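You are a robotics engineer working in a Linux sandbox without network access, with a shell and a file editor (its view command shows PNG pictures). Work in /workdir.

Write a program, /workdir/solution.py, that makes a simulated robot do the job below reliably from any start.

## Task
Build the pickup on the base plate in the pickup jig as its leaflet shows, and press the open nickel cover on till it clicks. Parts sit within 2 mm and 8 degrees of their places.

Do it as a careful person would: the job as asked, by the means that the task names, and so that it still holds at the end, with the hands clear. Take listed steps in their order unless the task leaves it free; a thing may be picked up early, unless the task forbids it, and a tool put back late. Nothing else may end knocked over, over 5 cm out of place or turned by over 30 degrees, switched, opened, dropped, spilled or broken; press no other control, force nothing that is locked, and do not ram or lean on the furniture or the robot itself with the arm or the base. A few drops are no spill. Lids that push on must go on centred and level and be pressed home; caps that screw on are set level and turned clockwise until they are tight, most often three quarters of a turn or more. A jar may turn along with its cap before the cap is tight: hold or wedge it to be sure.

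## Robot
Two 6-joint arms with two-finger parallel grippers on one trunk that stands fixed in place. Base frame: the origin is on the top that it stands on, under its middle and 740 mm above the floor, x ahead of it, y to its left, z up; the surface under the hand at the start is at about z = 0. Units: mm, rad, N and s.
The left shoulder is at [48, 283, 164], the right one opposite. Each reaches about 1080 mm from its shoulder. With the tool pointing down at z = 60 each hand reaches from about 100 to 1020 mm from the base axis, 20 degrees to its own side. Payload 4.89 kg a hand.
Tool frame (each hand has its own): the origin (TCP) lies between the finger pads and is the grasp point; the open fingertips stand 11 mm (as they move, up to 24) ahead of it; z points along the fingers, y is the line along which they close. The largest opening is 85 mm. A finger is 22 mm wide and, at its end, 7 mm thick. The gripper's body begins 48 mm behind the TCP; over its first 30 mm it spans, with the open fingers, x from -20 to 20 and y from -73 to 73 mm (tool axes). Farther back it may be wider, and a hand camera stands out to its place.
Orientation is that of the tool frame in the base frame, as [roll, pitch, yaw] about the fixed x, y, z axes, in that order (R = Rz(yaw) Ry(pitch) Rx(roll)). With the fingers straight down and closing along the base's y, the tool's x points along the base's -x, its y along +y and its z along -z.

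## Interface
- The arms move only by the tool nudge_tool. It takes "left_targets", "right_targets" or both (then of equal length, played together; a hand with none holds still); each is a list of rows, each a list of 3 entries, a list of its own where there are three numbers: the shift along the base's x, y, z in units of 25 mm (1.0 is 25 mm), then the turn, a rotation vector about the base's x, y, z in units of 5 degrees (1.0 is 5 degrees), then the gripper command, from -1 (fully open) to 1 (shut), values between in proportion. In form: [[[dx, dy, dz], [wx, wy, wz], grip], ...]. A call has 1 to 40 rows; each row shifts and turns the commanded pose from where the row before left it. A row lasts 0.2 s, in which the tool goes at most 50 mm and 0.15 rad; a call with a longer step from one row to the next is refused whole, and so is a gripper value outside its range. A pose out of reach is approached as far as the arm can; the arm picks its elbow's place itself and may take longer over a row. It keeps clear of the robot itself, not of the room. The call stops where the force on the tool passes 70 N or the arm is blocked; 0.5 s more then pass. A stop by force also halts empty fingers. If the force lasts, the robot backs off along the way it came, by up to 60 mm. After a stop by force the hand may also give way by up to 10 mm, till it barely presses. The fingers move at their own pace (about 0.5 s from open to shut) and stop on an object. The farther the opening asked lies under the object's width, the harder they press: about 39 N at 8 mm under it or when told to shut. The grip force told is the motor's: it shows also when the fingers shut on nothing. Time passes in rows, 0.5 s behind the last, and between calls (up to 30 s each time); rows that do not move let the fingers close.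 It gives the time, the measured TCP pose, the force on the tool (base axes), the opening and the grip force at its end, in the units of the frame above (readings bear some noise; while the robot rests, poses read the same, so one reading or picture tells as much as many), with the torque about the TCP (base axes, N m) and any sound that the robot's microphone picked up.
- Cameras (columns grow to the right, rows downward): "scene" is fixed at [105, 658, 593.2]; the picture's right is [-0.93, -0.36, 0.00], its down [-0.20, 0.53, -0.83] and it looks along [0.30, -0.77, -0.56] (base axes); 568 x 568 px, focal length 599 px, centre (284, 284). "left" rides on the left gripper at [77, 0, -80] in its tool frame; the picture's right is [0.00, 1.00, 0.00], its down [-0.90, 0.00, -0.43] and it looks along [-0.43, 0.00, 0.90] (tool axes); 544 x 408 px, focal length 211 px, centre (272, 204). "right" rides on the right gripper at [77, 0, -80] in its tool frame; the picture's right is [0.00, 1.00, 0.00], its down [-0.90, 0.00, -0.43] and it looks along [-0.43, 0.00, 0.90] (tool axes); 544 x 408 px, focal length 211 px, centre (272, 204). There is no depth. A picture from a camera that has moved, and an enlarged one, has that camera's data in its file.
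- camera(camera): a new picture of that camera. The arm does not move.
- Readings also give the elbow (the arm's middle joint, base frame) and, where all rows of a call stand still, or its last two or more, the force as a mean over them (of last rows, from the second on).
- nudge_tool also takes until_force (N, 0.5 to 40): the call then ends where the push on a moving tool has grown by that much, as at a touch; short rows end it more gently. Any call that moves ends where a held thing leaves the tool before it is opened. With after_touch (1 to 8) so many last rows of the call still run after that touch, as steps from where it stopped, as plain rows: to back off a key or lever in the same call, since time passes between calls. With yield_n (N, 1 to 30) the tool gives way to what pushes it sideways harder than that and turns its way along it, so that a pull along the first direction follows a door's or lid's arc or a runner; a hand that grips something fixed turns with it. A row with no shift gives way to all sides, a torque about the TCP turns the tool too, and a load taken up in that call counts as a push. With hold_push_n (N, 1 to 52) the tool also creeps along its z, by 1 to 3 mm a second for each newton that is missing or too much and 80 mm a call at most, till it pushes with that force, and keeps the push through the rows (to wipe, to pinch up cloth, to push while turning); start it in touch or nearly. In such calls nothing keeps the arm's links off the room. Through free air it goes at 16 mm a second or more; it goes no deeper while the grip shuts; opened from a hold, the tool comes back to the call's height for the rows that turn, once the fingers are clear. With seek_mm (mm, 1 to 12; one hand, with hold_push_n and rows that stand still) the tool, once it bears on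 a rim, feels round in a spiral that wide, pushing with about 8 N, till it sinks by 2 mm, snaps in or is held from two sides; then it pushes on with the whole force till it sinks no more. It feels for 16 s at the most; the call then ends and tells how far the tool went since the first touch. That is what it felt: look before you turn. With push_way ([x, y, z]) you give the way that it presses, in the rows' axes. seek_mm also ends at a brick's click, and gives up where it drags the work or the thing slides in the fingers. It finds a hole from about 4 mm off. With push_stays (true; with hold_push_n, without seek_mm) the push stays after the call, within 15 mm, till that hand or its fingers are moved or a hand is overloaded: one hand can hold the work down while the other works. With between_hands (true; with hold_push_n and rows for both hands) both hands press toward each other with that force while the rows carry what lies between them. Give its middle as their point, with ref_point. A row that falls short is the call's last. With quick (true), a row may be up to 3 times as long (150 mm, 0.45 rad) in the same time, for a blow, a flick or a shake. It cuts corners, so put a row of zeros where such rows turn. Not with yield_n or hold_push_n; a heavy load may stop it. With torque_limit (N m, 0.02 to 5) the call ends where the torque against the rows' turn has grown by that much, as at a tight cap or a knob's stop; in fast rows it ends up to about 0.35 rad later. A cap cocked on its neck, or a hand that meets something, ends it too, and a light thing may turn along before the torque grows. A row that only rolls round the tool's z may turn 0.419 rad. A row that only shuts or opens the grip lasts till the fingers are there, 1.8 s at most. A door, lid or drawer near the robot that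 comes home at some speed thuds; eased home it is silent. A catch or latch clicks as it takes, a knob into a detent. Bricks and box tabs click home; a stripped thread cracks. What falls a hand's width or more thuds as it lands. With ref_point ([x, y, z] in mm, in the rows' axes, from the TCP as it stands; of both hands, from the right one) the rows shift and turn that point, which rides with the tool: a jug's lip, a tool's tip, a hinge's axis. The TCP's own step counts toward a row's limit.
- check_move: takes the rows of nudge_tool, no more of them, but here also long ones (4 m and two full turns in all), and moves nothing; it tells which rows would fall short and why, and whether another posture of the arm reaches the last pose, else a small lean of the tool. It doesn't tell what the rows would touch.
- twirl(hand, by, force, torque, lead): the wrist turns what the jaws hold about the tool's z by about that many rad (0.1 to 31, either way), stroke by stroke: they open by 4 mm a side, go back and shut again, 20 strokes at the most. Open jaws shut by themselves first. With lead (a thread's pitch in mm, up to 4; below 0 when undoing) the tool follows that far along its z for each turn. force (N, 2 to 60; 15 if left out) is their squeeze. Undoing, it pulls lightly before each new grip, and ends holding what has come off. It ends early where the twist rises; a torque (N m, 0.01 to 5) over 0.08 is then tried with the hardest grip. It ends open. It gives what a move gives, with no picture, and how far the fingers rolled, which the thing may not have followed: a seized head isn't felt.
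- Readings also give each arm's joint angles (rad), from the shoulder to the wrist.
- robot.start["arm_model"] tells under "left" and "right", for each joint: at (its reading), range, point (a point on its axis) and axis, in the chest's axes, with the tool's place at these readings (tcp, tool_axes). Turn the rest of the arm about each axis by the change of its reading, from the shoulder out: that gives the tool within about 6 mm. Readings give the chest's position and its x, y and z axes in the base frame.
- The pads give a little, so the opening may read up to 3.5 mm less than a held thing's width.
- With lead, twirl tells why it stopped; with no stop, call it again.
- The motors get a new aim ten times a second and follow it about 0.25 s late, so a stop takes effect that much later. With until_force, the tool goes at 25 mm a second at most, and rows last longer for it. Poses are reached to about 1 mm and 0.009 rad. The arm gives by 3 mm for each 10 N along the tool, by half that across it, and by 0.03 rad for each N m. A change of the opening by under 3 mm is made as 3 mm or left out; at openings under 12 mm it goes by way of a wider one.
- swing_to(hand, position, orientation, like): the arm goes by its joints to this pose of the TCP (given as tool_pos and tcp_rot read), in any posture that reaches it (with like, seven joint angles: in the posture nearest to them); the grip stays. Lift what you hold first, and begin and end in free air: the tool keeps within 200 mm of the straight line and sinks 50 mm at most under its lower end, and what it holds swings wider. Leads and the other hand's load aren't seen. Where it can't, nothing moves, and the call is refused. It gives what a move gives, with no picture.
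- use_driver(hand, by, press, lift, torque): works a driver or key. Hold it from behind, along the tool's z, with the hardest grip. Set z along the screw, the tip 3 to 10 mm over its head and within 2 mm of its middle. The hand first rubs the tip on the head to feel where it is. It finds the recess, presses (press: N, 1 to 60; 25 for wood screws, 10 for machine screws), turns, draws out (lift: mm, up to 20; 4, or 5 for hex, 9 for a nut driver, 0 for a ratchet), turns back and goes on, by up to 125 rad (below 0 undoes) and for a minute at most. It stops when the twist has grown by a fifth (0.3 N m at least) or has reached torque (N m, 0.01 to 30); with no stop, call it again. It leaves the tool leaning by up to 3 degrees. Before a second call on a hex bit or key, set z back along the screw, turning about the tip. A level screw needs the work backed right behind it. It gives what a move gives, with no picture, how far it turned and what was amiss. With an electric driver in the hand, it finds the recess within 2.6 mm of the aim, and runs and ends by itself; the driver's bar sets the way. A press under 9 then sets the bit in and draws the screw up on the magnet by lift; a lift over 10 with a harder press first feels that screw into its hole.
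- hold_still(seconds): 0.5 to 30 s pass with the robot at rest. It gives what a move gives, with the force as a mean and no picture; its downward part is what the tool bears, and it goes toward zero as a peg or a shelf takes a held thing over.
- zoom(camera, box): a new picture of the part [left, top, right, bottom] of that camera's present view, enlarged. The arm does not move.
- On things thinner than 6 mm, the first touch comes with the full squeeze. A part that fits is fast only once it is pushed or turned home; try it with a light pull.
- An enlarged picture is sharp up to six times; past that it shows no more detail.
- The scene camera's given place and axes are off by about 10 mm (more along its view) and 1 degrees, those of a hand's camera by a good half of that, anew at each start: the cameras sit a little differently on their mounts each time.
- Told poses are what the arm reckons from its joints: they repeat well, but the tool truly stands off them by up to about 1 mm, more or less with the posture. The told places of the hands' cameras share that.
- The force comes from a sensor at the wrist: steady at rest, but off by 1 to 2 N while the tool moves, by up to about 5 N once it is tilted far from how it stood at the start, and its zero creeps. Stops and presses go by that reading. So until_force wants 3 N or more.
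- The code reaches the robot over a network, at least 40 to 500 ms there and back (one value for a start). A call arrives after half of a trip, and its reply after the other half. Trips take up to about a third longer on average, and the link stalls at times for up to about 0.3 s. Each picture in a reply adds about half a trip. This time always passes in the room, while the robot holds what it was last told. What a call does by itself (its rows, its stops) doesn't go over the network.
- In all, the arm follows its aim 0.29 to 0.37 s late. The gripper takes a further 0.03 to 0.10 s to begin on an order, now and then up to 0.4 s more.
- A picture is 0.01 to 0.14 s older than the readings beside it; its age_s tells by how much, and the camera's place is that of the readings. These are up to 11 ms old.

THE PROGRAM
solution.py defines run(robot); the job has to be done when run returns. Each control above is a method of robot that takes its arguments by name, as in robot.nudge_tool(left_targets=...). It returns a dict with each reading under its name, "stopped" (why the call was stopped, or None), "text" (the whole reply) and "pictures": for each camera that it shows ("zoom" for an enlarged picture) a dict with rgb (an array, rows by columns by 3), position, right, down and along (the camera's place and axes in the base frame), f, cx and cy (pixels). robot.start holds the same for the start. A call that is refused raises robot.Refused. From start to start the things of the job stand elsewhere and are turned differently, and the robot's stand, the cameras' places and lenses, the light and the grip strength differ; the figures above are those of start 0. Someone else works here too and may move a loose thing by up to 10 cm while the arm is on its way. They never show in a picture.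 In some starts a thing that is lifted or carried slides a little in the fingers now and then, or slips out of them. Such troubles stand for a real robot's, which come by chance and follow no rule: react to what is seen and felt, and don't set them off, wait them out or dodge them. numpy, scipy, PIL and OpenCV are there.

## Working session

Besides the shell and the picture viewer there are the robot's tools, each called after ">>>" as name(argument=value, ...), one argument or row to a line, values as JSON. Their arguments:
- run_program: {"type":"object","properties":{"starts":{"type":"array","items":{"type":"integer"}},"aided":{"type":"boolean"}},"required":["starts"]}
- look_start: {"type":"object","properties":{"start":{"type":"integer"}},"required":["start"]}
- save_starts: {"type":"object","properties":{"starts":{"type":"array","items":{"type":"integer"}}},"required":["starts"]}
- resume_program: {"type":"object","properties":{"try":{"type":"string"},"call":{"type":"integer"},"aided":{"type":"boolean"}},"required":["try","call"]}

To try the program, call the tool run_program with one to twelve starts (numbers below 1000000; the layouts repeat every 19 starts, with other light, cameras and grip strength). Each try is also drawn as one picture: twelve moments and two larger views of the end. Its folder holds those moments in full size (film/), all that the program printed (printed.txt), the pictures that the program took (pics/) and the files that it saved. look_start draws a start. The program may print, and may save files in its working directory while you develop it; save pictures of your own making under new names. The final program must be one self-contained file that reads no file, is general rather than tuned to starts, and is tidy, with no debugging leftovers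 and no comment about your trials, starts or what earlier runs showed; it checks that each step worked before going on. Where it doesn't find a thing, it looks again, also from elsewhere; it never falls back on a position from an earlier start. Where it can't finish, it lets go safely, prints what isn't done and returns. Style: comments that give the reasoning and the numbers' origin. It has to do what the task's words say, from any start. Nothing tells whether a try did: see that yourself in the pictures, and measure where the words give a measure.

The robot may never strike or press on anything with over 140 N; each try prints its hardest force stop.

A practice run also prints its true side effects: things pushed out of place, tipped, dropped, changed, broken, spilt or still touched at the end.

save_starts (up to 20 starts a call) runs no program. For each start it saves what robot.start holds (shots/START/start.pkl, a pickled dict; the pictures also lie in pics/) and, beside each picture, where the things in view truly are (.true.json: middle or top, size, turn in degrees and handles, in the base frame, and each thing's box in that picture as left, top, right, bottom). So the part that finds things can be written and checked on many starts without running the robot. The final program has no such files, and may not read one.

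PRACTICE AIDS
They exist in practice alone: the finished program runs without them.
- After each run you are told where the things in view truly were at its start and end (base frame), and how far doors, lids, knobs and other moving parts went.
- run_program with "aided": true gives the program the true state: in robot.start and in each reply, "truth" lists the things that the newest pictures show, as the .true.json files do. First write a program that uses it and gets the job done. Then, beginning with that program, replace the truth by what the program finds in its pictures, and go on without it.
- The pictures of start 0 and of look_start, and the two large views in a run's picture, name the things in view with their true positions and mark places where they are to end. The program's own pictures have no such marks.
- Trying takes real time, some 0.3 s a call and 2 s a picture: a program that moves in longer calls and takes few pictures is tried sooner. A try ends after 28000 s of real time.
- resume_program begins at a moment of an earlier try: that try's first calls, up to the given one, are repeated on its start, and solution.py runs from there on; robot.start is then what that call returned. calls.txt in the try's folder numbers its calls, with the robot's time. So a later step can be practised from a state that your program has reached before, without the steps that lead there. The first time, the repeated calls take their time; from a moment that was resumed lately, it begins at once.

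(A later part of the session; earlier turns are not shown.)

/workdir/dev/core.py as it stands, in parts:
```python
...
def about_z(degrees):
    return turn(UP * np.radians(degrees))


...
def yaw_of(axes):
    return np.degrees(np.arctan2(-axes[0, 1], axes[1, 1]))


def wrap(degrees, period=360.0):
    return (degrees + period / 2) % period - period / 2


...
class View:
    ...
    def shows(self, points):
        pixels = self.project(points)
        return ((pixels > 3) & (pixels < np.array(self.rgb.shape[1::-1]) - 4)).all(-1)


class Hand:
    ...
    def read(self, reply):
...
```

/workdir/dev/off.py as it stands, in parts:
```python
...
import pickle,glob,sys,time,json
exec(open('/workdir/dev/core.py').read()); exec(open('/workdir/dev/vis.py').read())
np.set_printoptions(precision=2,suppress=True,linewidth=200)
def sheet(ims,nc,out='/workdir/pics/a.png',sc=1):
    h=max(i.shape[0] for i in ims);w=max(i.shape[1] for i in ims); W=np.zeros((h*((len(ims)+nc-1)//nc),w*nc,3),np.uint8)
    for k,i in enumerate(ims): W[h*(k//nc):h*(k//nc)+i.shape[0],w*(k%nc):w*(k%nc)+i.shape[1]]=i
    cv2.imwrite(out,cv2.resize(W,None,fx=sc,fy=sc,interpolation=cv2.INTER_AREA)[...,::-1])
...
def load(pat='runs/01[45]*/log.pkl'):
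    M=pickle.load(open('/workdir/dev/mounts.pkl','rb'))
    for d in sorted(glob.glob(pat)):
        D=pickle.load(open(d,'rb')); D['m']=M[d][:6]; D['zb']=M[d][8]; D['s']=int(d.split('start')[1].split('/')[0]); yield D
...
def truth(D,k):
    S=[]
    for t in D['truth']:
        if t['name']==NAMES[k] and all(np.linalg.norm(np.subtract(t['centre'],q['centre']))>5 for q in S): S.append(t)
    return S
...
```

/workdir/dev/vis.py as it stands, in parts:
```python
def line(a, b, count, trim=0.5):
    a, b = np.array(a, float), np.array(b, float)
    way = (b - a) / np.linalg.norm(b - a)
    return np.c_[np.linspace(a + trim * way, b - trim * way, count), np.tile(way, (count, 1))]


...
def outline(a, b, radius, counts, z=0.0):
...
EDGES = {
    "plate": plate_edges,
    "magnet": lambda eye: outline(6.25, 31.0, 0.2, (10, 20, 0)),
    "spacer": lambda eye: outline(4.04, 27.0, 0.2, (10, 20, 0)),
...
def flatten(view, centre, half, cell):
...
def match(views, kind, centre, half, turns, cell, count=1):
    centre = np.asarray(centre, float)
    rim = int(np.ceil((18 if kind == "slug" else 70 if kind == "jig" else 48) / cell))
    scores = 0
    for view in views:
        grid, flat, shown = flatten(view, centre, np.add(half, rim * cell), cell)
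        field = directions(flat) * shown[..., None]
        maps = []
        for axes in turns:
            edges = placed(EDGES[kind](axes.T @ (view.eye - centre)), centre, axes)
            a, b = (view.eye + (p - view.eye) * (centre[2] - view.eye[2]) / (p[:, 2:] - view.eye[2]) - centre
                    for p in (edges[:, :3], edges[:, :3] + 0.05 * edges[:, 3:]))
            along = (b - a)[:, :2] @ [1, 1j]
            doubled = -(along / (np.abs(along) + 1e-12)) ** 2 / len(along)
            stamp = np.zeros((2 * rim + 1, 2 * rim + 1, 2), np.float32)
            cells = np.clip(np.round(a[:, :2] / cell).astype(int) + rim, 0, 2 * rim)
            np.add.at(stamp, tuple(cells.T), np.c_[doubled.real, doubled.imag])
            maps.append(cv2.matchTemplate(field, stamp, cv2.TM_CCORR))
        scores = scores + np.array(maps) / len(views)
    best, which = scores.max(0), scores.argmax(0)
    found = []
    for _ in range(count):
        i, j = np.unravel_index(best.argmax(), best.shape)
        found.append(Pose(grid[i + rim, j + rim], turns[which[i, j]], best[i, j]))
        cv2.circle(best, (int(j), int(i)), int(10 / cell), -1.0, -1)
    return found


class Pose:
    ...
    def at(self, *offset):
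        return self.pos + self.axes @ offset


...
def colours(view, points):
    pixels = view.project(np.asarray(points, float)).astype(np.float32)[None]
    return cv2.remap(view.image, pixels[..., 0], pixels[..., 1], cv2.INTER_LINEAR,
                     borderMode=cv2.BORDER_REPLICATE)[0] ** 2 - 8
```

```bash
cd /workdir && cat dev/mech.py; ls runs | tail -40; ls shots/0 shots/0/pics
```

```text
MOUNT=np.array([-6.27,2.34,-2.03,-.00204,-.00167,.00317])
DOWN=np.diag([-1.,1.,-1.])
def pose(yaw,t=0): return Rz(np.radians(yaw))@DOWN@Rot.from_euler('y',-t,degrees=True).as_matrix()
def tip(w): return 24.2-57+np.sqrt(57**2-(w/2-5.5)**2)
NOM=np.array([[0,-.9023,-.431],[1,0,0],[0,-.431,.9023]])
def rrect(a,b,r,z,n=3,nn=(20,36)):
    E=[rect(a,b,z,r+.3,nn)]
    for k,(i,j) in enumerate(((1,1),(-1,1),(-1,-1),(1,-1))): E.append(arc([i*(a-r),j*(b-r),z],r,n,k*np.pi/2,(k+1)*np.pi/2))
    return np.vstack(E)
SH=dict(coil=lambda e:np.vstack([rrect(8.95,34.4,8.3,0,6,(2,24))]+[arc([0,(k-2.5)*10.12,0],2.72) for k in range(6)]+[arc([0,s*30.86,0],1.56,10) for s in (-1,1)]),
 cover=lambda e:np.r_[rrect(20.2,36.7,4.2,0),rrect(15.7,32.6,2.1,0)],magnet=lambda e:rect(6.2,31.3,0,.7,(6,30)),spacer=lambda e:rect(4.1,27.2,0,.7,(6,30)),
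 slug=lambda e:np.r_[arc([0,0,0],1.66,16),cylsides([0,0],2.45,-12.5,-1.5,e,12)],
 plate=lambda e:np.vstack([rect(20.9,36.8,0)]+[cylsides([a*9.12,b*30.86],1.165,1.5,9,e,10) for a in (-1,1) for b in (-1,1)]))
class Arm:
    def __init__(s,robot,side):
        s.robot=robot;s.side=side;s.r=robot.start;s.ap=s.p;s.aR=s.R;s.g=-1.;s.n=0;s.log=[]
    @property
    def p(s): return np.array(s.r[s.side+'_tool_pos'],float)
    @property
    def R(s): return Rot.from_euler('xyz',s.r[s.side+'_tcp_rot']).as_matrix()
    @property
    def w(s): return s.r[s.side+'_gripper_width']
    @property
    def F(s): return np.array(s.r[s.side+'_wrist_force'])
    def rows(s,rows,**k):
        s.r=s.robot.nudge_tool(**{s.side+'_targets':rows},**k)
        ex={k:v for k,v in s.r.items() if not k.startswith(('left','right','chest')) and k not in('text','time','pictures','stopped','truth')}
        ex={k:v for k,v in ex.items() if not k.startswith('stopped in')}
        if ex: print('      extra',ex)
    def go(s,*ps,R=None,step=35,**k):
        rows=[]
        for p in ps:
            d=np.array(p,float)-s.ap; w=np.zeros(3) if R is None else Rot.from_matrix(R@s.aR.T).as_rotvec()
            n=int(max(1,np.ceil(np.linalg.norm(d)/step),np.ceil(np.linalg.norm(w)/0.14)))
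            rows+=[[list(d/n/25),list(np.degrees(w)/n/5),s.g]]*n+[[[0,0,0],[0,0,0],s.g]]
            s.ap=np.array(p,float); s.aR=s.aR if R is None else R
        s.rows(rows,**k)
        if np.linalg.norm(s.p-s.ap)>1.5 or s.r['stopped']: print('   go err',s.p-s.ap,s.r['stopped'])
        s.ap=s.p+np.clip(s.ap-s.p,-.55,.55)*.8
    def fine(s,p,R,pt=None,tol=.2):
        p=np.array(p,float); s.go(p,R=R); out=[]
        for i in range(4):
            e=p-s.p; out.append(e[:2])
            if np.linalg.norm(e[:2])<.6 and abs(e[2])<.7: break
            s.go(s.ap+e*.8)
        if pt is not None:
          T=p+R@pt
          for i in range(3):
            e=T-(s.p+s.R@pt); out.append(e[:2])
            if np.linalg.norm(e[:2])<tol: break
            w=np.array([e[1],-e[0],0])/pt[2]; s.go(s.ap,R=Rot.from_rotvec(w).as_matrix()@s.aR)
          out.append((T-(s.p+s.R@pt))[:2])
        print('   fine',np.array(out).round(2).tolist(),Rot.from_matrix(s.R@R.T).as_rotvec()*1000)
    def grip(s,w):
        s.g=float(np.clip(1-w/42.5,-1,1)); s.rows([[[0,0,0],[0,0,0],s.g]]); s.r[s.side+'_gripper_force']>3 and print('   grip',round(w,1),s.w,s.r[s.side+'_gripper_force'],s.F)
    def touch(s,d,force=4,step=.7):
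        n=int(np.ceil(d/step)); z0=s.p[2]; p0=s.p; s.rows([[[0,0,-d/n/25],[0,0,0],s.g]]*n,until_force=force)
        s.ap=s.ap.copy(); s.ap[2]=s.p[2]
        print('   touch',d,'went',round(z0-s.p[2],2),s.p,'lat',(s.p-p0)[:2],s.F,(s.r['stopped'] or '')[:18]); return s.r['stopped']
    def look(s,P,size,tag=''):
        A=s.R@NOM; c=s.p+s.R@[77,0,-80.]+A@MOUNT[:3]; q=A.T@(np.array(P)-c); f=211.3
        u,v=272+f*q[0]/q[2],204+f*q[1]/q[2]; w=max(272/6,size/2*f/q[2]); h=w*.75
        u=np.clip(u,w,544-w);v=np.clip(v,h,408-h)
        z=s.robot.zoom(camera=s.side,box=[u-w,v-h,u+w,v+h])['pictures']['zoom']; s.log.append((tag,z,s.p,s.R,s.w)); return View(z)
    def fit(s,v,shape,p,R,sig,reaches=(14,10,6,4,3,2),tag=''):
        def model(x,v):
            Q=R@Rot.from_rotvec(x[3:]).as_matrix(); return place(SH[shape](Q.T@(v.cam(MOUNT)[0]-x[:3])),x[:3],Q),MOUNT
        x,sd,r,W=refine(model,np.r_[p,0,0,0],sig,[v],reaches); s.n+=1
        cv2.imwrite(f'fit{s.n:03d}_{shape}.png',draw(model,x,v,1)[...,::-1])
        print('  fit',s.n,tag,shape,x[:3],'d',x[:3]-p,x[3:]*1000,'inl %.2f'%np.mean((np.abs(r)<1)*W)); return x[:3],R@Rot.from_rotvec(x[3:]).as_matrix()
yawof=lambda R:np.degrees(np.arctan2(-R[0,1],R[1,1]))
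FLAT=[2,2,0,0,0,.05]
def run(robot):
  h=Arm(robot,'right')
  try:
    h.go([334,0,220]); h.go([334,0,75],R=pose(0))
    J,JR=h.fit(h.look([334,0,26],110),'plate',np.array([334.3,.5,26]),np.eye(3),FLAT,(6,4,3,2)); jy=yawof(JR)
    def pick(shape,p,yaw,tyaw,w,depth,xoff=0,extra=8):
        h.go([*h.ap[:2],90]); h.go([p[0],p[1],p[2]+50],R=pose(yaw+tyaw)); h.grip(min(85,w+extra) if w>20 else 50)
        P,Q=h.fit(h.look(p,100 if shape!='slug' else 30),shape,np.array(p,float),Rz(np.radians(yaw)),FLAT if shape!='slug' else [2,2,0,0,0,0])
        if w<20: h.grip(w+extra)
        R=pose(yawof(Q)+tyaw); t=P-R@[xoff,0,0]+[0,0,tip(w-1)-depth]
        h.fine(t+[0,0,depth+1],R); h.go([*h.ap[:2],t[2]],step=3); print('   at',h.p-t,h.F); h.grip(max(0,w-9))
        loc=h.R.T@(P-h.p),h.R.T@Q; h.go(h.ap+[0,0,6],h.ap+[0,0,45],step=8); print('   lifted',h.w,h.F)
        return loc
    def hover(shape,loc,T,Q,gap,sig,size=100):
        R=Q@loc[1].T; R=pose(yawof(R)); h.go([*h.ap[:2],90]); p=T-R@loc[0]; h.go([p[0],p[1],90],p+[0,0,gap],R=R)
        v=h.look(h.p+h.R@loc[0]-[0,0,6],size,'held'); P,Q2=h.fit(v,shape,h.p+h.R@loc[0],h.R@loc[1],sig,tag='held')
        return v,(h.R.T@(P-h.p),h.R.T@Q2)
    def align(loc,T,Q,gap,H=None):
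        R=pose(yawof(Q@loc[1].T)); pt=None if H is None else loc[0]+loc[1]@[0,0,-H]; h.fine(T-R@loc[0]+[0,0,gap] if H is None else T-R@pt+[0,0,gap-H],R,pt)
    def away(w,shape,T,Q,size=100):
        h.grip(w); h.go(h.ap+[0,0,8],h.ap+[0,0,30],step=6); h.grip(70); h.go([334,0,75],R=pose(0)); return h.fit(h.look(T,size),shape,T,Q,[2,2,.5,0,0,.05],(8,6,4,3,2),tag='placed')
    # magnet
    loc=pick('magnet',[305,158.5,18],-2,90,12.3,3.3); T=J+[0,0,4]
    v,loc=hover('magnet',loc,T,JR,13,[.7,1,.2,.02,.01,.02]); align(loc,T,JR,5); h.touch(8); away(20,'magnet',T,JR)
    for p,sg in (([277,150,18],-1),([361,150,18],1)):
        loc=pick('spacer',p,0,0,54.3,4.6,xoff=sg*10); T=J+JR@[sg*12.6,0,4]
        v,loc=hover('spacer',loc,T,JR,13,[.7,.7,.2,.01,.05,.02]); align(loc,T,JR,12); h.touch(15); away(59,'spacer',T,JR)
    def probe(loc,T,H,offs,gap,d):
        R=pose(jy if H>12 else yawof(JR@loc[1].T)); pt=loc[0]+loc[1]@[0,0,-H]
        for o in offs:
            t=T-R@pt+[o[0],o[1],gap-H]; h.go(t+[0,0,1],t,R=R,step=3); z0=h.p[2]; e0=h.p+h.R@pt-T
            h.rows([[[0,0,-.5/25],[0,0,0],h.g]]*int(d*2),until_force=5); e=h.p+h.R@pt-T
            print('   probe',o,'e0',e0[:2].round(2),'e1',e[:2].round(2),'bottom',round(e[2]+H,2),h.F,'STOP' if h.r['stopped'] else ''); h.ap[2]=h.p[2]
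            h.go([*h.ap[:2],z0],step=3)
    offs=[(0,0)]+[(r*a,r*b) for r in (.6,1.1,1.6) for a,b in ((1,0),(0,1),(-1,0),(0,-1))]
    for p,yaw,sg in (([204.6,-14.6,11],-11.3,1),([453.1,-199.3,11],89,-1)):
        if sg<0:
            h.go([*h.ap[:2],90]); h.go([453,-199,61],R=pose(89)); v=h.look(p,60); u=v.proj(np.array([[453,-194.,11]]),MOUNT)[0].astype(int); print(v.rgb[u[1],u[0]])
            if v.rgb[u[1],u[0]][1]<160: p,yaw=[369.2,-251.3,11],102
        loc=pick('coil',p,yaw,0,68.6,9.5); T=J+JR@[sg*9.12,0,15]
        v,loc=hover('coil',loc,T,JR,14,[1,1,1,.02,.05,.02])
        if sg>0:
            probe(loc,T+[0,0,7],11,offs,1.5,5); v,loc=hover('coil',loc,T,JR,14,[1,1,1,.02,.05,.02])
        align(loc,T,JR,9); h.touch(12,6); C,CR=away(74,'coil',T,JR)
    for k,p in enumerate(([267.5,-34.4,14.2],[249.5,25.5,14.2],[438.5,-124.5,14.2],[306.5,235.5,14.2],[167.5,-98.5,14.2])):
        loc=pick('slug',p,0,0,4.9,5.5,xoff=6); T=C+CR@[0,(k-2.5)*10.12,14.2]; loc=(loc[0]*[1,0,1],loc[1])
        v,_=hover('slug',loc,T,JR,5,[1,1,0,0,0,0],40)
        if k in (1,2): probe(loc,T,14.2,offs,1.5,5)
        align(loc,T,JR,1.5); h.look(T-[0,0,10],40); h.touch(6,5); h.look(T-[0,0,12],40)
        h.grip(12); h.go(h.ap+[0,0,20],step=6); h.look(C,60)
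    h.go([334,0,75],R=pose(0)); h.grip(70); h.look(C,90)
  finally:
    pickle.dump(h.log,open('log.pkl','wb')); print(' '*2500)
002_start10
003_start0
004_start0
005_start0
006_start0
007_start0
008_start0
009_start0
010_start0
011_start0
012_start1
012_start9
013_start1
014_start19
014_start20
014_start21
014_start22
014_start23
014_start24
014_start25
014_start26
014_start27
014_start28
015_start29
015_start30
015_start31
015_start32
015_start33
015_start34
015_start35
015_start36
015_start37
015_start39
015_start42
015_start47
shots/0:
pics
start.pkl

shots/0/pics:
000_left.json
000_left.png
000_left.true.json
000_right.json
000_right.png
000_right.true.json
000_scene.json
000_scene.png
000_scene.true.json
```

View /workdir/start0/pics/000_scene.png

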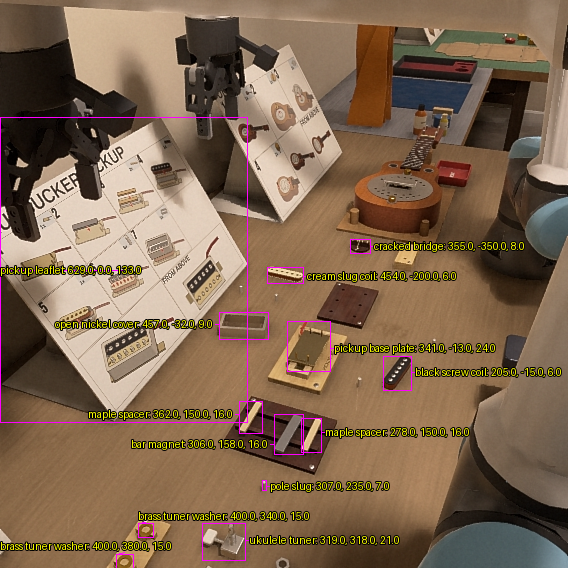

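```bash
cd /workdir && cat > /tmp/a.py <<'E'
exec(open('/workdir/dev/off.py').read())
ims=[]
for D in load():
    if D['s'] in (19,20,22,27,28,32):
        for l in D['log']:
            if l['tag'] in('wide','jig'): ims.append(cv2.resize(l['pic']['rgb'],(544,408)))
sheet(ims,3,sc=.8)
import pickle
S=pickle.load(open('shots/0/start.pkl','rb')); print(S.keys()); 
import json
for t in json.load(open('shots/0/pics/000_scene.true.json')): print(t)
E
python /tmp/a.py
```

```text
dict_keys(['stopped', 'text', 'time', 'left_tool_pos', 'left_tcp_rot', 'left_wrist_force', 'left_ft_torque', 'left_gripper_width', 'left_gripper_force', 'left_joint angles', 'left_elbow', 'right_tool_pos', 'right_tcp_rot', 'right_wrist_force', 'right_ft_torque', 'right_gripper_width', 'right_gripper_force', 'right_joint angles', 'right_elbow', 'chest position', 'chest axes', 'pictures', 'arm_model'])
time_s
things
```

View /workdir/pics/a.png

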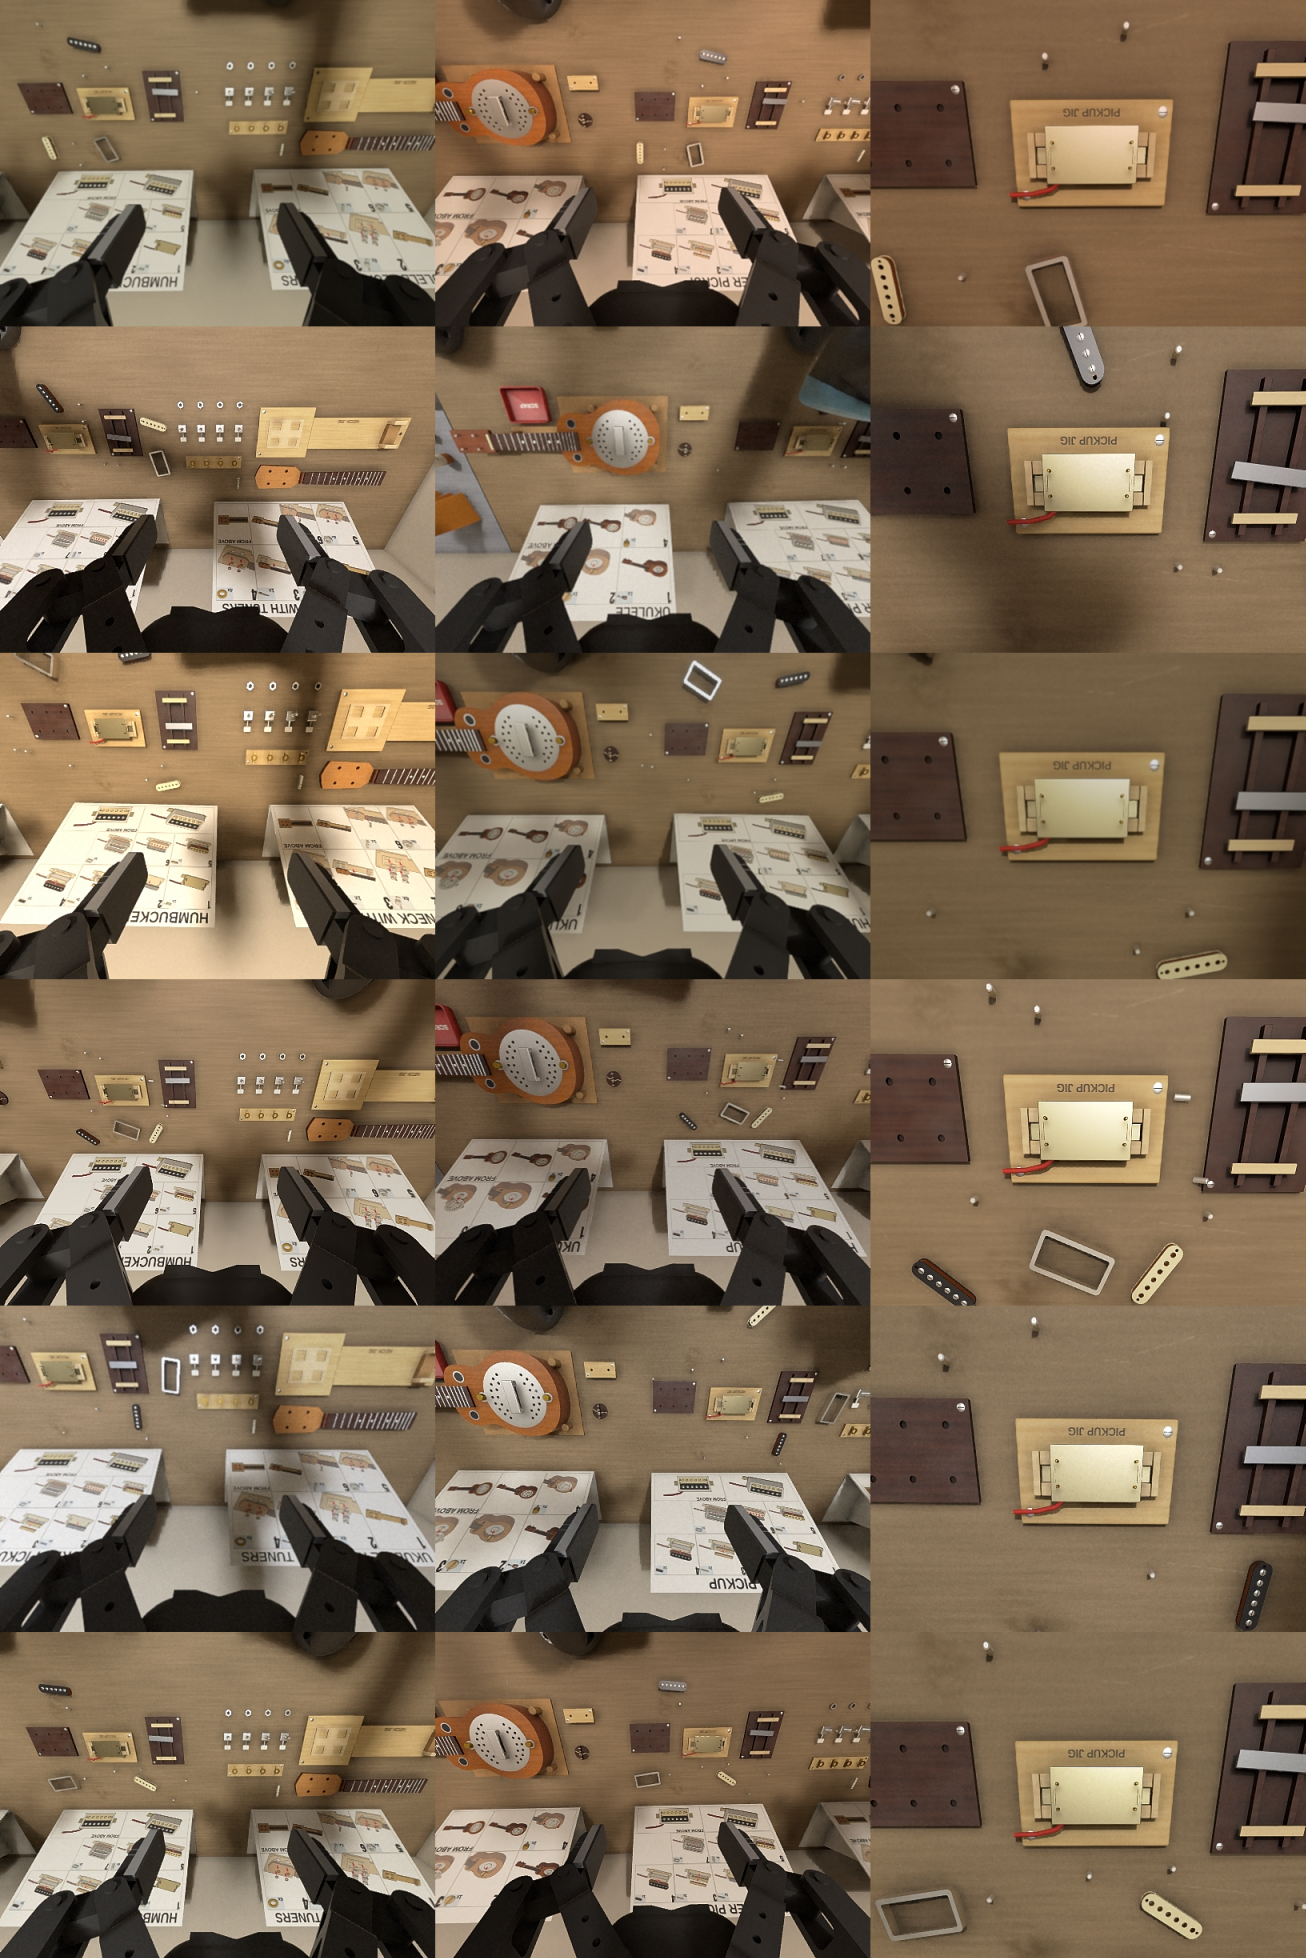

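```bash
cd /workdir && cat > /tmp/a.py <<'E'
exec(open('/workdir/dev/off.py').read())
ims=[]
for D in load():
    if D['s']==27:
        J=D['J'].copy()
        for t in D['truth']:
            if 'plate' in t['name'] or 'jig' in t['name']: print(t)
        for l in D['log']:
            if l['tag'] in('jig','cal','survey'):
                v=View(l['pic'],D['m'])
                if l['tag']=='jig':
                  for z in (10,):
                    g,f,s=flatten(v,np.r_[J[:2],z],[80,220],.35); im=np.clip(f**2-8,0,255).astype(np.uint8)
                    for k in range(-220,221,20):
                        c=int(round(k/.35+im.shape[1]/2)); cv2.line(im,(c,0),(c,8),(255,255,0)); cv2.putText(im,str(k),(c-10,20),0,.35,(0,255,255))
                    for k in range(-80,81,10):
                        c=int(round(k/.35+im.shape[0]/2)); cv2.line(im,(200,c),(208,c),(255,255,0)); cv2.putText(im,str(k),(170,c+4),0,.35,(0,255,255))
                    ims.append(im)
        C=[l for l in D['log'] if l['tag']=='cal']
        ims.append(np.hstack([C[0]['pic']['rgb'],C[2]['pic']['rgb']]))
        ims.append(np.hstack([C[4]['pic']['rgb'],C[6]['pic']['rgb']]))
sheet(ims,1,sc=1)
print(json.load(open('shots/0/pics/000_scene.true.json'))['things'])
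E
python /tmp/a.py
```

```text
{'name': 'pickup base plate', 'centre': [341.0, -113.0, 24.0], 'size': [115.0, 53.0, 25.0], 'yaw': -90.0, 'tilt': 0, 'foot_top_z': [12.0, 37.0]}
{'name': 'cover plate', 'centre': [320.0, -620.0, 66.0], 'size': [166.0, 136.0, 22.0], 'yaw': -90.0, 'tilt': 0, 'foot_top_z': [55.0, 77.0]}
[{'name': 'bar magnet', 'centre': [306.0, 158.0, 16.0], 'size': [62.0, 12.0, 4.0], 'yaw': -92.0, 'tilt': 0, 'foot_top_z': [14.0, 18.0], 'box': [274, 414, 303, 454]}, {'name': 'maple spacer', 'centre': [278.0, 150.0, 16.0], 'size': [54.0, 8.0, 4.0], 'yaw': -90.0, 'tilt': 0, 'foot_top_z': [14.0, 18.0], 'box': [301, 418, 321, 452]}, {'name': 'maple spacer', 'centre': [362.0, 150.0, 16.0], 'size': [54.0, 8.0, 4.0], 'yaw': -90.0, 'tilt': 0, 'foot_top_z': [14.0, 18.0], 'box': [239, 401, 262, 433]}, {'name': 'cream slug coil', 'centre': [454.0, -200.0, 6.0], 'size': [68.0, 18.0, 11.0], 'yaw': -1.0, 'tilt': 0, 'foot_top_z': [0.0, 11.0], 'box': [267, 267, 303, 283]}, {'name': 'black screw coil', 'centre': [205.0, -15.0, 6.0], 'size': [68.0, 18.0, 11.0], 'yaw': -102.0, 'tilt': 0, 'foot_top_z': [0.0, 11.0], 'box': [383, 356, 411, 390]}, {'name': 'pole slug', 'centre': [307.0, 235.0, 7.0], 'size': [5.0, 5.0, 14.0], 'yaw': 97.0, 'tilt': 0, 'foot_top_z': [0.0, 14.0], 'box': [262, 480, 266, 490]}, {'name': 'open nickel cover', 'centre': [457.0, -32.0, 9.0], 'size': [73.0, 40.0, 17.0], 'yaw': 16.0, 'tilt': 0, 'foot_top_z': [0.0, 17.0], 'box': [219, 312, 268, 339]}, {'name': 'pickup leaflet', 'centre': [629.0, 0.0, 133.0], 'size': [420.0, 193.0, 265.0], 'yaw': -90.0, 'tilt': 0, 'foot_top_z': [0.0, 265.0], 'box': [0, 117, 247, 422]}, {'name': 'brass tuner washer', 'centre': [400.0, 340.0, 15.0], 'size': [16.0, 16.0, 2.0], 'yaw': -90.0, 'tilt': 0, 'foot_top_z': [14.0, 16.0], 'box':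 [138, 523, 153, 537]}, {'name': 'brass tuner washer', 'centre': [400.0, 380.0, 15.0], 'size': [16.0, 16.0, 2.0], 'yaw': -90.0, 'tilt': 0, 'foot_top_z': [14.0, 16.0], 'box': [116, 554, 133, 568]}, {'name': 'pickup base plate', 'centre': [341.0, -13.0, 24.0], 'size': [115.0, 53.0, 25.0], 'yaw': -90.0, 'tilt': 0, 'foot_top_z': [12.0, 37.0], 'box': [287, 321, 330, 371]}, {'name': 'brass tuner washer', 'centre': [400.0, 420.0, 15.0], 'size': [16.0, 16.0, 2.0], 'yaw': -90.0, 'tilt': 0, 'foot_top_z': [14.0, 16.0]}, {'name': 'ukulele tuner', 'centre': [319.0, 318.0, 21.0], 'size': [22.0, 44.0, 42.0], 'yaw': -90.0, 'tilt': 0, 'foot_top_z': [0.0, 42.0], 'box': [202, 523, 245, 560]}, {'name': 'cracked bridge', 'centre': [355.0, -350.0, 8.0], 'size': [40.0, 40.0, 16.0], 'yaw': -90.0, 'tilt': 0, 'foot_top_z': [0.0, 16.0], 'box': [350, 239, 370, 253]}, {'name': 'ukulele tuner', 'centre': [319.0, 368.0, 21.0], 'size': [22.0, 44.0, 42.0], 'yaw': -90.0, 'tilt': 0, 'foot_top_z': [0.0, 42.0]}, {'name': 'brass tuner washer', 'centre': [400.0, 460.0, 15.0], 'size': [16.0, 16.0, 2.0], 'yaw': -90.0, 'tilt': 0, 'foot_top_z': [14.0, 16.0]}]
```

View /workdir/pics/a.png

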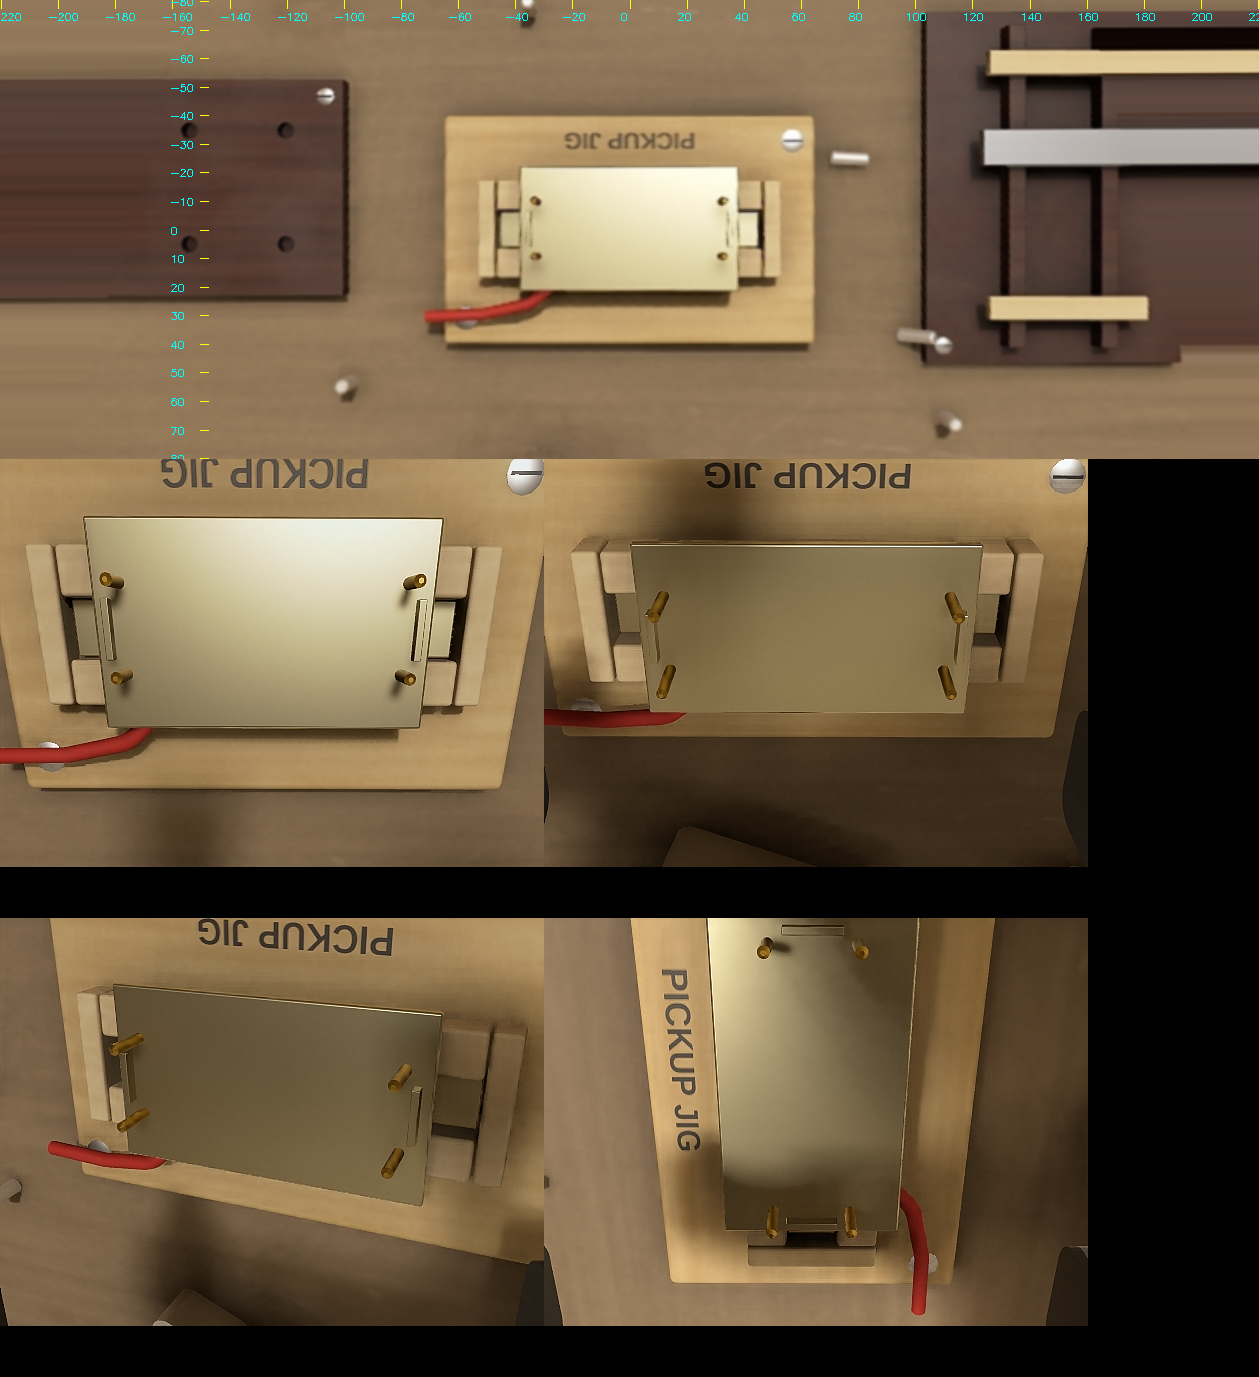

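```bash
cd /workdir && python - <<'E'
s=open('dev/vis.py').read()
s=s.replace('''    "plate": plate_edges,
''','''    "jig": lambda eye: np.r_[outline(40.0, 63.5, 1.0, (14, 22, 0), -14.0), outline(20.58, 36.38, 0.4, (8, 14, 0))],
    "plate": plate_edges,
''').replace('70 if kind == "jig"','90 if kind == "jig"')
open('dev/vis.py','w').write(s)
E
cat > /tmp/a.py <<'E'
exec(open('/workdir/dev/off.py').read())
for D in load():
    out=[];t=time.time()
    for l in D['log']:
        if l['tag']=='wide':
            v=View(l['pic'])
            F=match([v],'jig',[400,v.eye[1],26],[260,480],[about_z(a) for a in range(0,180,5)],2.0,3)
            out.append(' '.join('%s(%d,%d,%d) %.2f'%('*' if np.linalg.norm(p.pos-D['J'])<30 else ' ',*(p.pos-D['J'])[:2],wrap(yaw_of(p.axes),180),p.score) for p in F))
        if l['tag']=='jig':
            v=View(l['pic']); p=match([v],'jig',D['J'],30,[about_z(a) for a in range(-6,7,2)],1.0)[0]
            red=[]
            for s in (1,-1):
                c=colours(v,[p.at(s*x,s*y,-5) for x in np.arange(22,36,1.) for y in np.arange(-66,-36,2.)]); red.append(np.mean(c[:,0]>2*c[:,1]))
            out.append('%.2f %s'%(p.score,np.round(red,2)))
    print(D['s'],' | '.join(out),'%.1fs'%(time.time()-t))
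E
python /tmp/a.py
```

```text
19 *(4,-1,0) 0.71 *(2,-11,0) 0.62 *(2,8,0) 0.60 | *(-8,-2,0) 0.72 *(-6,-16,0) 0.54  (216,-66,0) 0.51 | 0.88 [0.28 0.  ] 1.3s
20 *(-8,23,0) 0.67 *(-6,7,0) 0.52  (-24,159,-90) 0.52 | *(2,-22,0) 0.73  (-76,-736,-5) 0.63  (2,-34,0) 0.57 | 0.85 [0.29 0.  ] 1.2s
21 *(6,0,0) 0.68 *(6,-11,0) 0.58 *(6,14,0) 0.58 | *(4,-17,0) 0.73 *(6,-27,0) 0.53 *(4,-5,0) 0.52 | 0.88 [0.25 0.  ] 1.3s
22 *(-6,5,0) 0.65 *(-6,21,0) 0.55 *(-8,-4,0) 0.54 | *(-2,-14,0) 0.71 *(-2,-26,0) 0.54  (-20,127,-85) 0.51 | 0.90 [0.27 0.  ] 1.3s
23 *(4,6,0) 0.65 *(4,18,0) 0.53  (-12,550,-90) 0.51 | *(4,-15,0) 0.75 *(4,8,0) 0.60 *(4,-27,0) 0.57 | 0.79 [0.27 0.  ] 1.3s
24 *(-2,17,0) 0.76 *(-2,5,0) 0.59 *(-2,29,0) 0.59 | *(-4,-17,0) 0.70 *(0,-27,0) 0.53 *(-4,-5,0) 0.50 | 0.89 [0.24 0.  ] 1.3s
25 *(-2,10,0) 0.70 *(-4,-1,0) 0.59 *(-4,24,0) 0.56 | *(12,-16,0) 0.71  (-66,-730,0) 0.57  (14,-26,0) 0.54 | 0.75 [0.23 0.  ] 1.3s
26 *(-10,9,0) 0.67 *(-10,21,0) 0.51 *(-10,-3,0) 0.49 | *(-8,-20,0) 0.69  (-2,-30,0) 0.54  (-80,-338,5) 0.54 | 0.91 [0.28 0.  ] 1.3s
27 *(-10,8,0) 0.74 *(-10,-3,0) 0.58 *(-10,24,0) 0.55 | *(-6,-10,0) 0.68 *(-2,-20,0) 0.53  (-22,131,-85) 0.50 | 0.88 [0.3 0. ] 1.2s
28 *(0,15,0) 0.65 *(0,1,0) 0.53 *(0,27,0) 0.53 | *(12,0,0) 0.69 *(8,-9,0) 0.54 *(8,10,0) 0.49 | 0.90 [0.28 0.  ] 1.3s
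29 *(4,3,0) 0.73 *(4,-8,0) 0.59 *(4,21,0) 0.57 | *(0,-8,0) 0.69 *(0,-20,0) 0.57 *(-2,1,0) 0.50 | 0.87 [0.27 0.  ] 1.3s
30 *(10,9,0) 0.73 *(8,19,0) 0.56 *(8,0,0) 0.54 | *(2,-12,0) 0.71 *(2,0,0) 0.56 *(2,-26,0) 0.52 | 0.90 [0.25 0.  ] 1.4s
31 *(2,11,0) 0.73 *(2,0,0) 0.57 *(2,25,0) 0.57 | *(-4,-12,0) 0.73 *(-4,0,0) 0.56 *(-2,-22,0) 0.51 | 0.88 [0.29 0.  ] 1.4s
32 *(2,19,0) 0.75 *(2,1,0) 0.57  (2,35,0) 0.56 | *(0,-8,0) 0.67 *(-2,5,0) 0.53  (-12,-138,0) 0.50 | 0.88 [0.26 0.  ] 1.3s
33 *(2,3,0) 0.71 *(4,13,0) 0.54  (-16,143,-90) 0.53 | *(4,-21,0) 0.75  (-86,-747,0) 0.60  (-76,-749,0) 0.59 | 0.88 [0.26 0.  ] 1.3s
34 *(4,4,0) 0.75 *(2,-5,0) 0.59 *(2,14,0) 0.57 | *(0,-7,0) 0.69 *(-2,-17,0) 0.53  (-20,134,-85) 0.52 | 0.80 [0.25 0.  ] 1.4s
35 *(-2,14,0) 0.65  (-16,152,-90) 0.56 *(-2,26,0) 0.55 | *(8,-4,0) 0.68 *(8,-16,0) 0.57  (232,-96,0) 0.54 | 0.89 [0.28 0.  ] 1.4s
36 *(12,18,0) 0.69 *(10,6,0) 0.55  (12,30,0) 0.52 | *(-2,-14,0) 0.73 *(-2,-26,0) 0.55  (-80,-342,0) 0.51 | 0.85 [0.25 0.  ] 1.2s
37 *(8,10,0) 0.74 *(6,0,0) 0.59 *(10,20,0) 0.57 | *(0,-2,0) 0.73 *(-2,-14,0) 0.59 *(-2,7,0) 0.51 | 0.89 [0.24 0.  ] 1.1s
39 *(2,18,0) 0.72 *(0,4,0) 0.54 *(0,-7,0) 0.53 | *(8,-12,0) 0.67  (-76,-746,0) 0.59 *(6,10,0) 0.54 | 0.84 [0.27 0.  ] 1.1s
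42 *(0,13,0) 0.71 *(2,-1,0) 0.55 *(2,23,0) 0.53 | *(0,-19,0) 0.73  (-76,-743,0) 0.61  (0,-31,0) 0.57 | 0.80 [0.24 0.  ] 1.1s
47 *(-6,15,0) 0.69 *(-6,3,0) 0.59 *(-4,27,0) 0.58 | *(0,2,0) 0.73 *(4,-9,0) 0.58 *(4,12,0) 0.50 | 0.79 [0.3 0. ] 1.3s
```

```bash
cd /workdir && cat > /tmp/b.py <<'E'
exec(open('/workdir/dev/off.py').read())
for D in load():
    t=time.time(); F=[]; J=D['J']
    T=[np.array(q['centre']) for q in truth(D,'slug')]
    V=[View(l['pic'],D['m']) for l in D['log'] if l['tag']=='survey']
    for x in np.arange(J[0]-260,J[0]+200,40):
        for y in np.arange(J[1]-360,J[1]+361,40):
            c=np.array([x,y,D['zb']-26+7 if abs(D['zb'])>10 else D['zb']+7])
            for v in V:
                if v.shows(c+np.array([[a,b,0] for a in (-20,20) for b in (-20,20)])).any():
                    F+=match([v],'slug',c,20,[np.eye(3)],.5,2)
    F.sort(key=lambda p:-p.score); G=[]
    for p in F:
        if all(np.linalg.norm(p.pos-q.pos)>8 for q in G): G.append(p)
        if len(G)>11: break
    print(D['s'],len(T),' '.join(('*%.2f'%p.score if min(np.linalg.norm((p.pos-c)[:2]) for c in T)<4 else '%.2f(%d,%d)'%(p.score,*(p.pos-J)[:2])) for p in G[:10]),'%.1fs'%(time.time()-t))
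E
python /tmp/b.py
```

```text
19 6 0.92(122,-199) *0.91 0.91(143,-200) 0.87(-127,10) *0.86 0.85(-133,-19) *0.85 0.84(112,-199) *0.83 0.82(102,-198) 3.3s
20 6 *0.91 0.86(-30,266) 0.84(-43,228) *0.83 0.81(-40,238) *0.80 *0.80 0.78(5,-188) 0.76(-75,-314) 0.75(-36,248) 3.3s
21 6 *0.88 *0.86 0.85(-154,-199) 0.83(-155,-138) 0.83(-154,-209) 0.82(-30,57) 0.82(-128,-125) *0.82 *0.82 0.77(-109,-117) 3.3s
22 6 *0.92 *0.90 *0.89 *0.86 *0.83 0.82(-144,97) 0.82(-135,48) 0.82(-142,87) 0.82(-35,-189) 0.80(-137,58) 3.3s
23 6 *0.90 *0.90 *0.88 *0.83 *0.80 *0.79 0.77(-31,-21) 0.70(59,-166) 0.68(-30,10) 0.68(98,-121) 3.1s
24 6 *0.90 *0.88 0.87(-34,-155) 0.86(-34,-189) 0.83(-46,-108) 0.82(5,-155) 0.81(5,-189) 0.78(-34,-121) 0.77(-32,56) *0.77 3.5s
25 6 *0.92 0.92(119,9) 0.91(112,-20) 0.90(120,19) *0.86 0.81(110,-29) *0.81 *0.80 *0.79 *0.77 3.2s
26 6 *0.88 *0.86 0.85(112,10) 0.83(106,-9) *0.83 0.80(122,38) 0.80(6,-155) 0.80(-33,-188) *0.80 0.79(-32,56) 3.1s
27 6 0.84(146,56) *0.83 *0.81 0.79(5,-155) 0.78(-35,-188) 0.77(4,-188) 0.76(-32,-20) 0.75(-29,379) 0.73(-29,-5) 0.72(-35,-154) 3.8s
28 6 *0.93 *0.92 *0.88 0.83(-166,6) *0.83 *0.82 0.78(-191,33) 0.77(-30,13) 0.75(-177,18) 0.74(-184,25) 3.0s
29 6 *0.95 *0.92 *0.86 0.85(-78,-12) 0.83(-81,-2) 0.82(-88,16) *0.82 0.80(-90,25) *0.80 *0.79 3.0s
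30 6 *0.90 *0.89 *0.86 *0.85 0.80(-92,-173) *0.78 0.75(-28,333) 0.73(-32,56) *0.73 0.72(42,111) 3.0s
31 6 *0.92 *0.91 0.87(-111,148) *0.86 0.85(-106,167) *0.80 0.79(6,-121) 0.78(-30,11) 0.78(-32,57) *0.75 3.1s
32 6 *0.92 *0.89 *0.88 *0.87 *0.82 *0.82 0.79(-28,12) 0.75(94,54) 0.75(-31,57) 0.74(7,-154) 2.9s
33 6 *0.89 *0.89 0.87(-80,-105) 0.85(-85,-114) *0.85 *0.83 0.78(-118,100) 0.77(-30,11) 0.75(-31,-20) 0.74(-32,56) 2.9s
34 6 *0.95 0.94(74,11) 0.92(75,1) *0.90 *0.89 0.89(69,51) 0.88(72,21) *0.85 0.84(43,111) *0.84 3.2s
35 6 *0.93 *0.92 *0.88 *0.88 *0.86 0.81(-33,56) 0.75(-101,59) 0.75(-101,108) 0.74(-140,-122) 0.73(-31,-20) 2.8s
36 6 *0.87 *0.85 *0.85 *0.84 *0.84 *0.83 0.79(97,50) 0.77(97,60) 0.76(-31,-21) 0.76(-30,11) 2.8s
37 6 *0.96 *0.90 *0.88 *0.86 0.81(-46,-107) 0.81(-71,11) 0.81(-34,-154) 0.80(-34,-121) *0.79 0.79(40,111) 3.2s
39 6 *0.86 *0.85 *0.82 *0.82 0.81(5,-153) 0.80(-34,-187) 0.79(5,-187) 0.76(-34,-119) 0.75(-29,-4) 0.74(40,113) 3.3s
42 6 *0.91 *0.90 *0.88 *0.87 0.85(77,-145) 0.85(64,-161) *0.84 0.84(96,-123) *0.83 0.82(89,-131) 3.3s
47 6 *0.93 *0.91 *0.90 *0.86 *0.84 *0.81 0.75(-31,-19) 0.75(-29,-4) 0.73(-33,57) 0.73(5,-153) 3.0s
```

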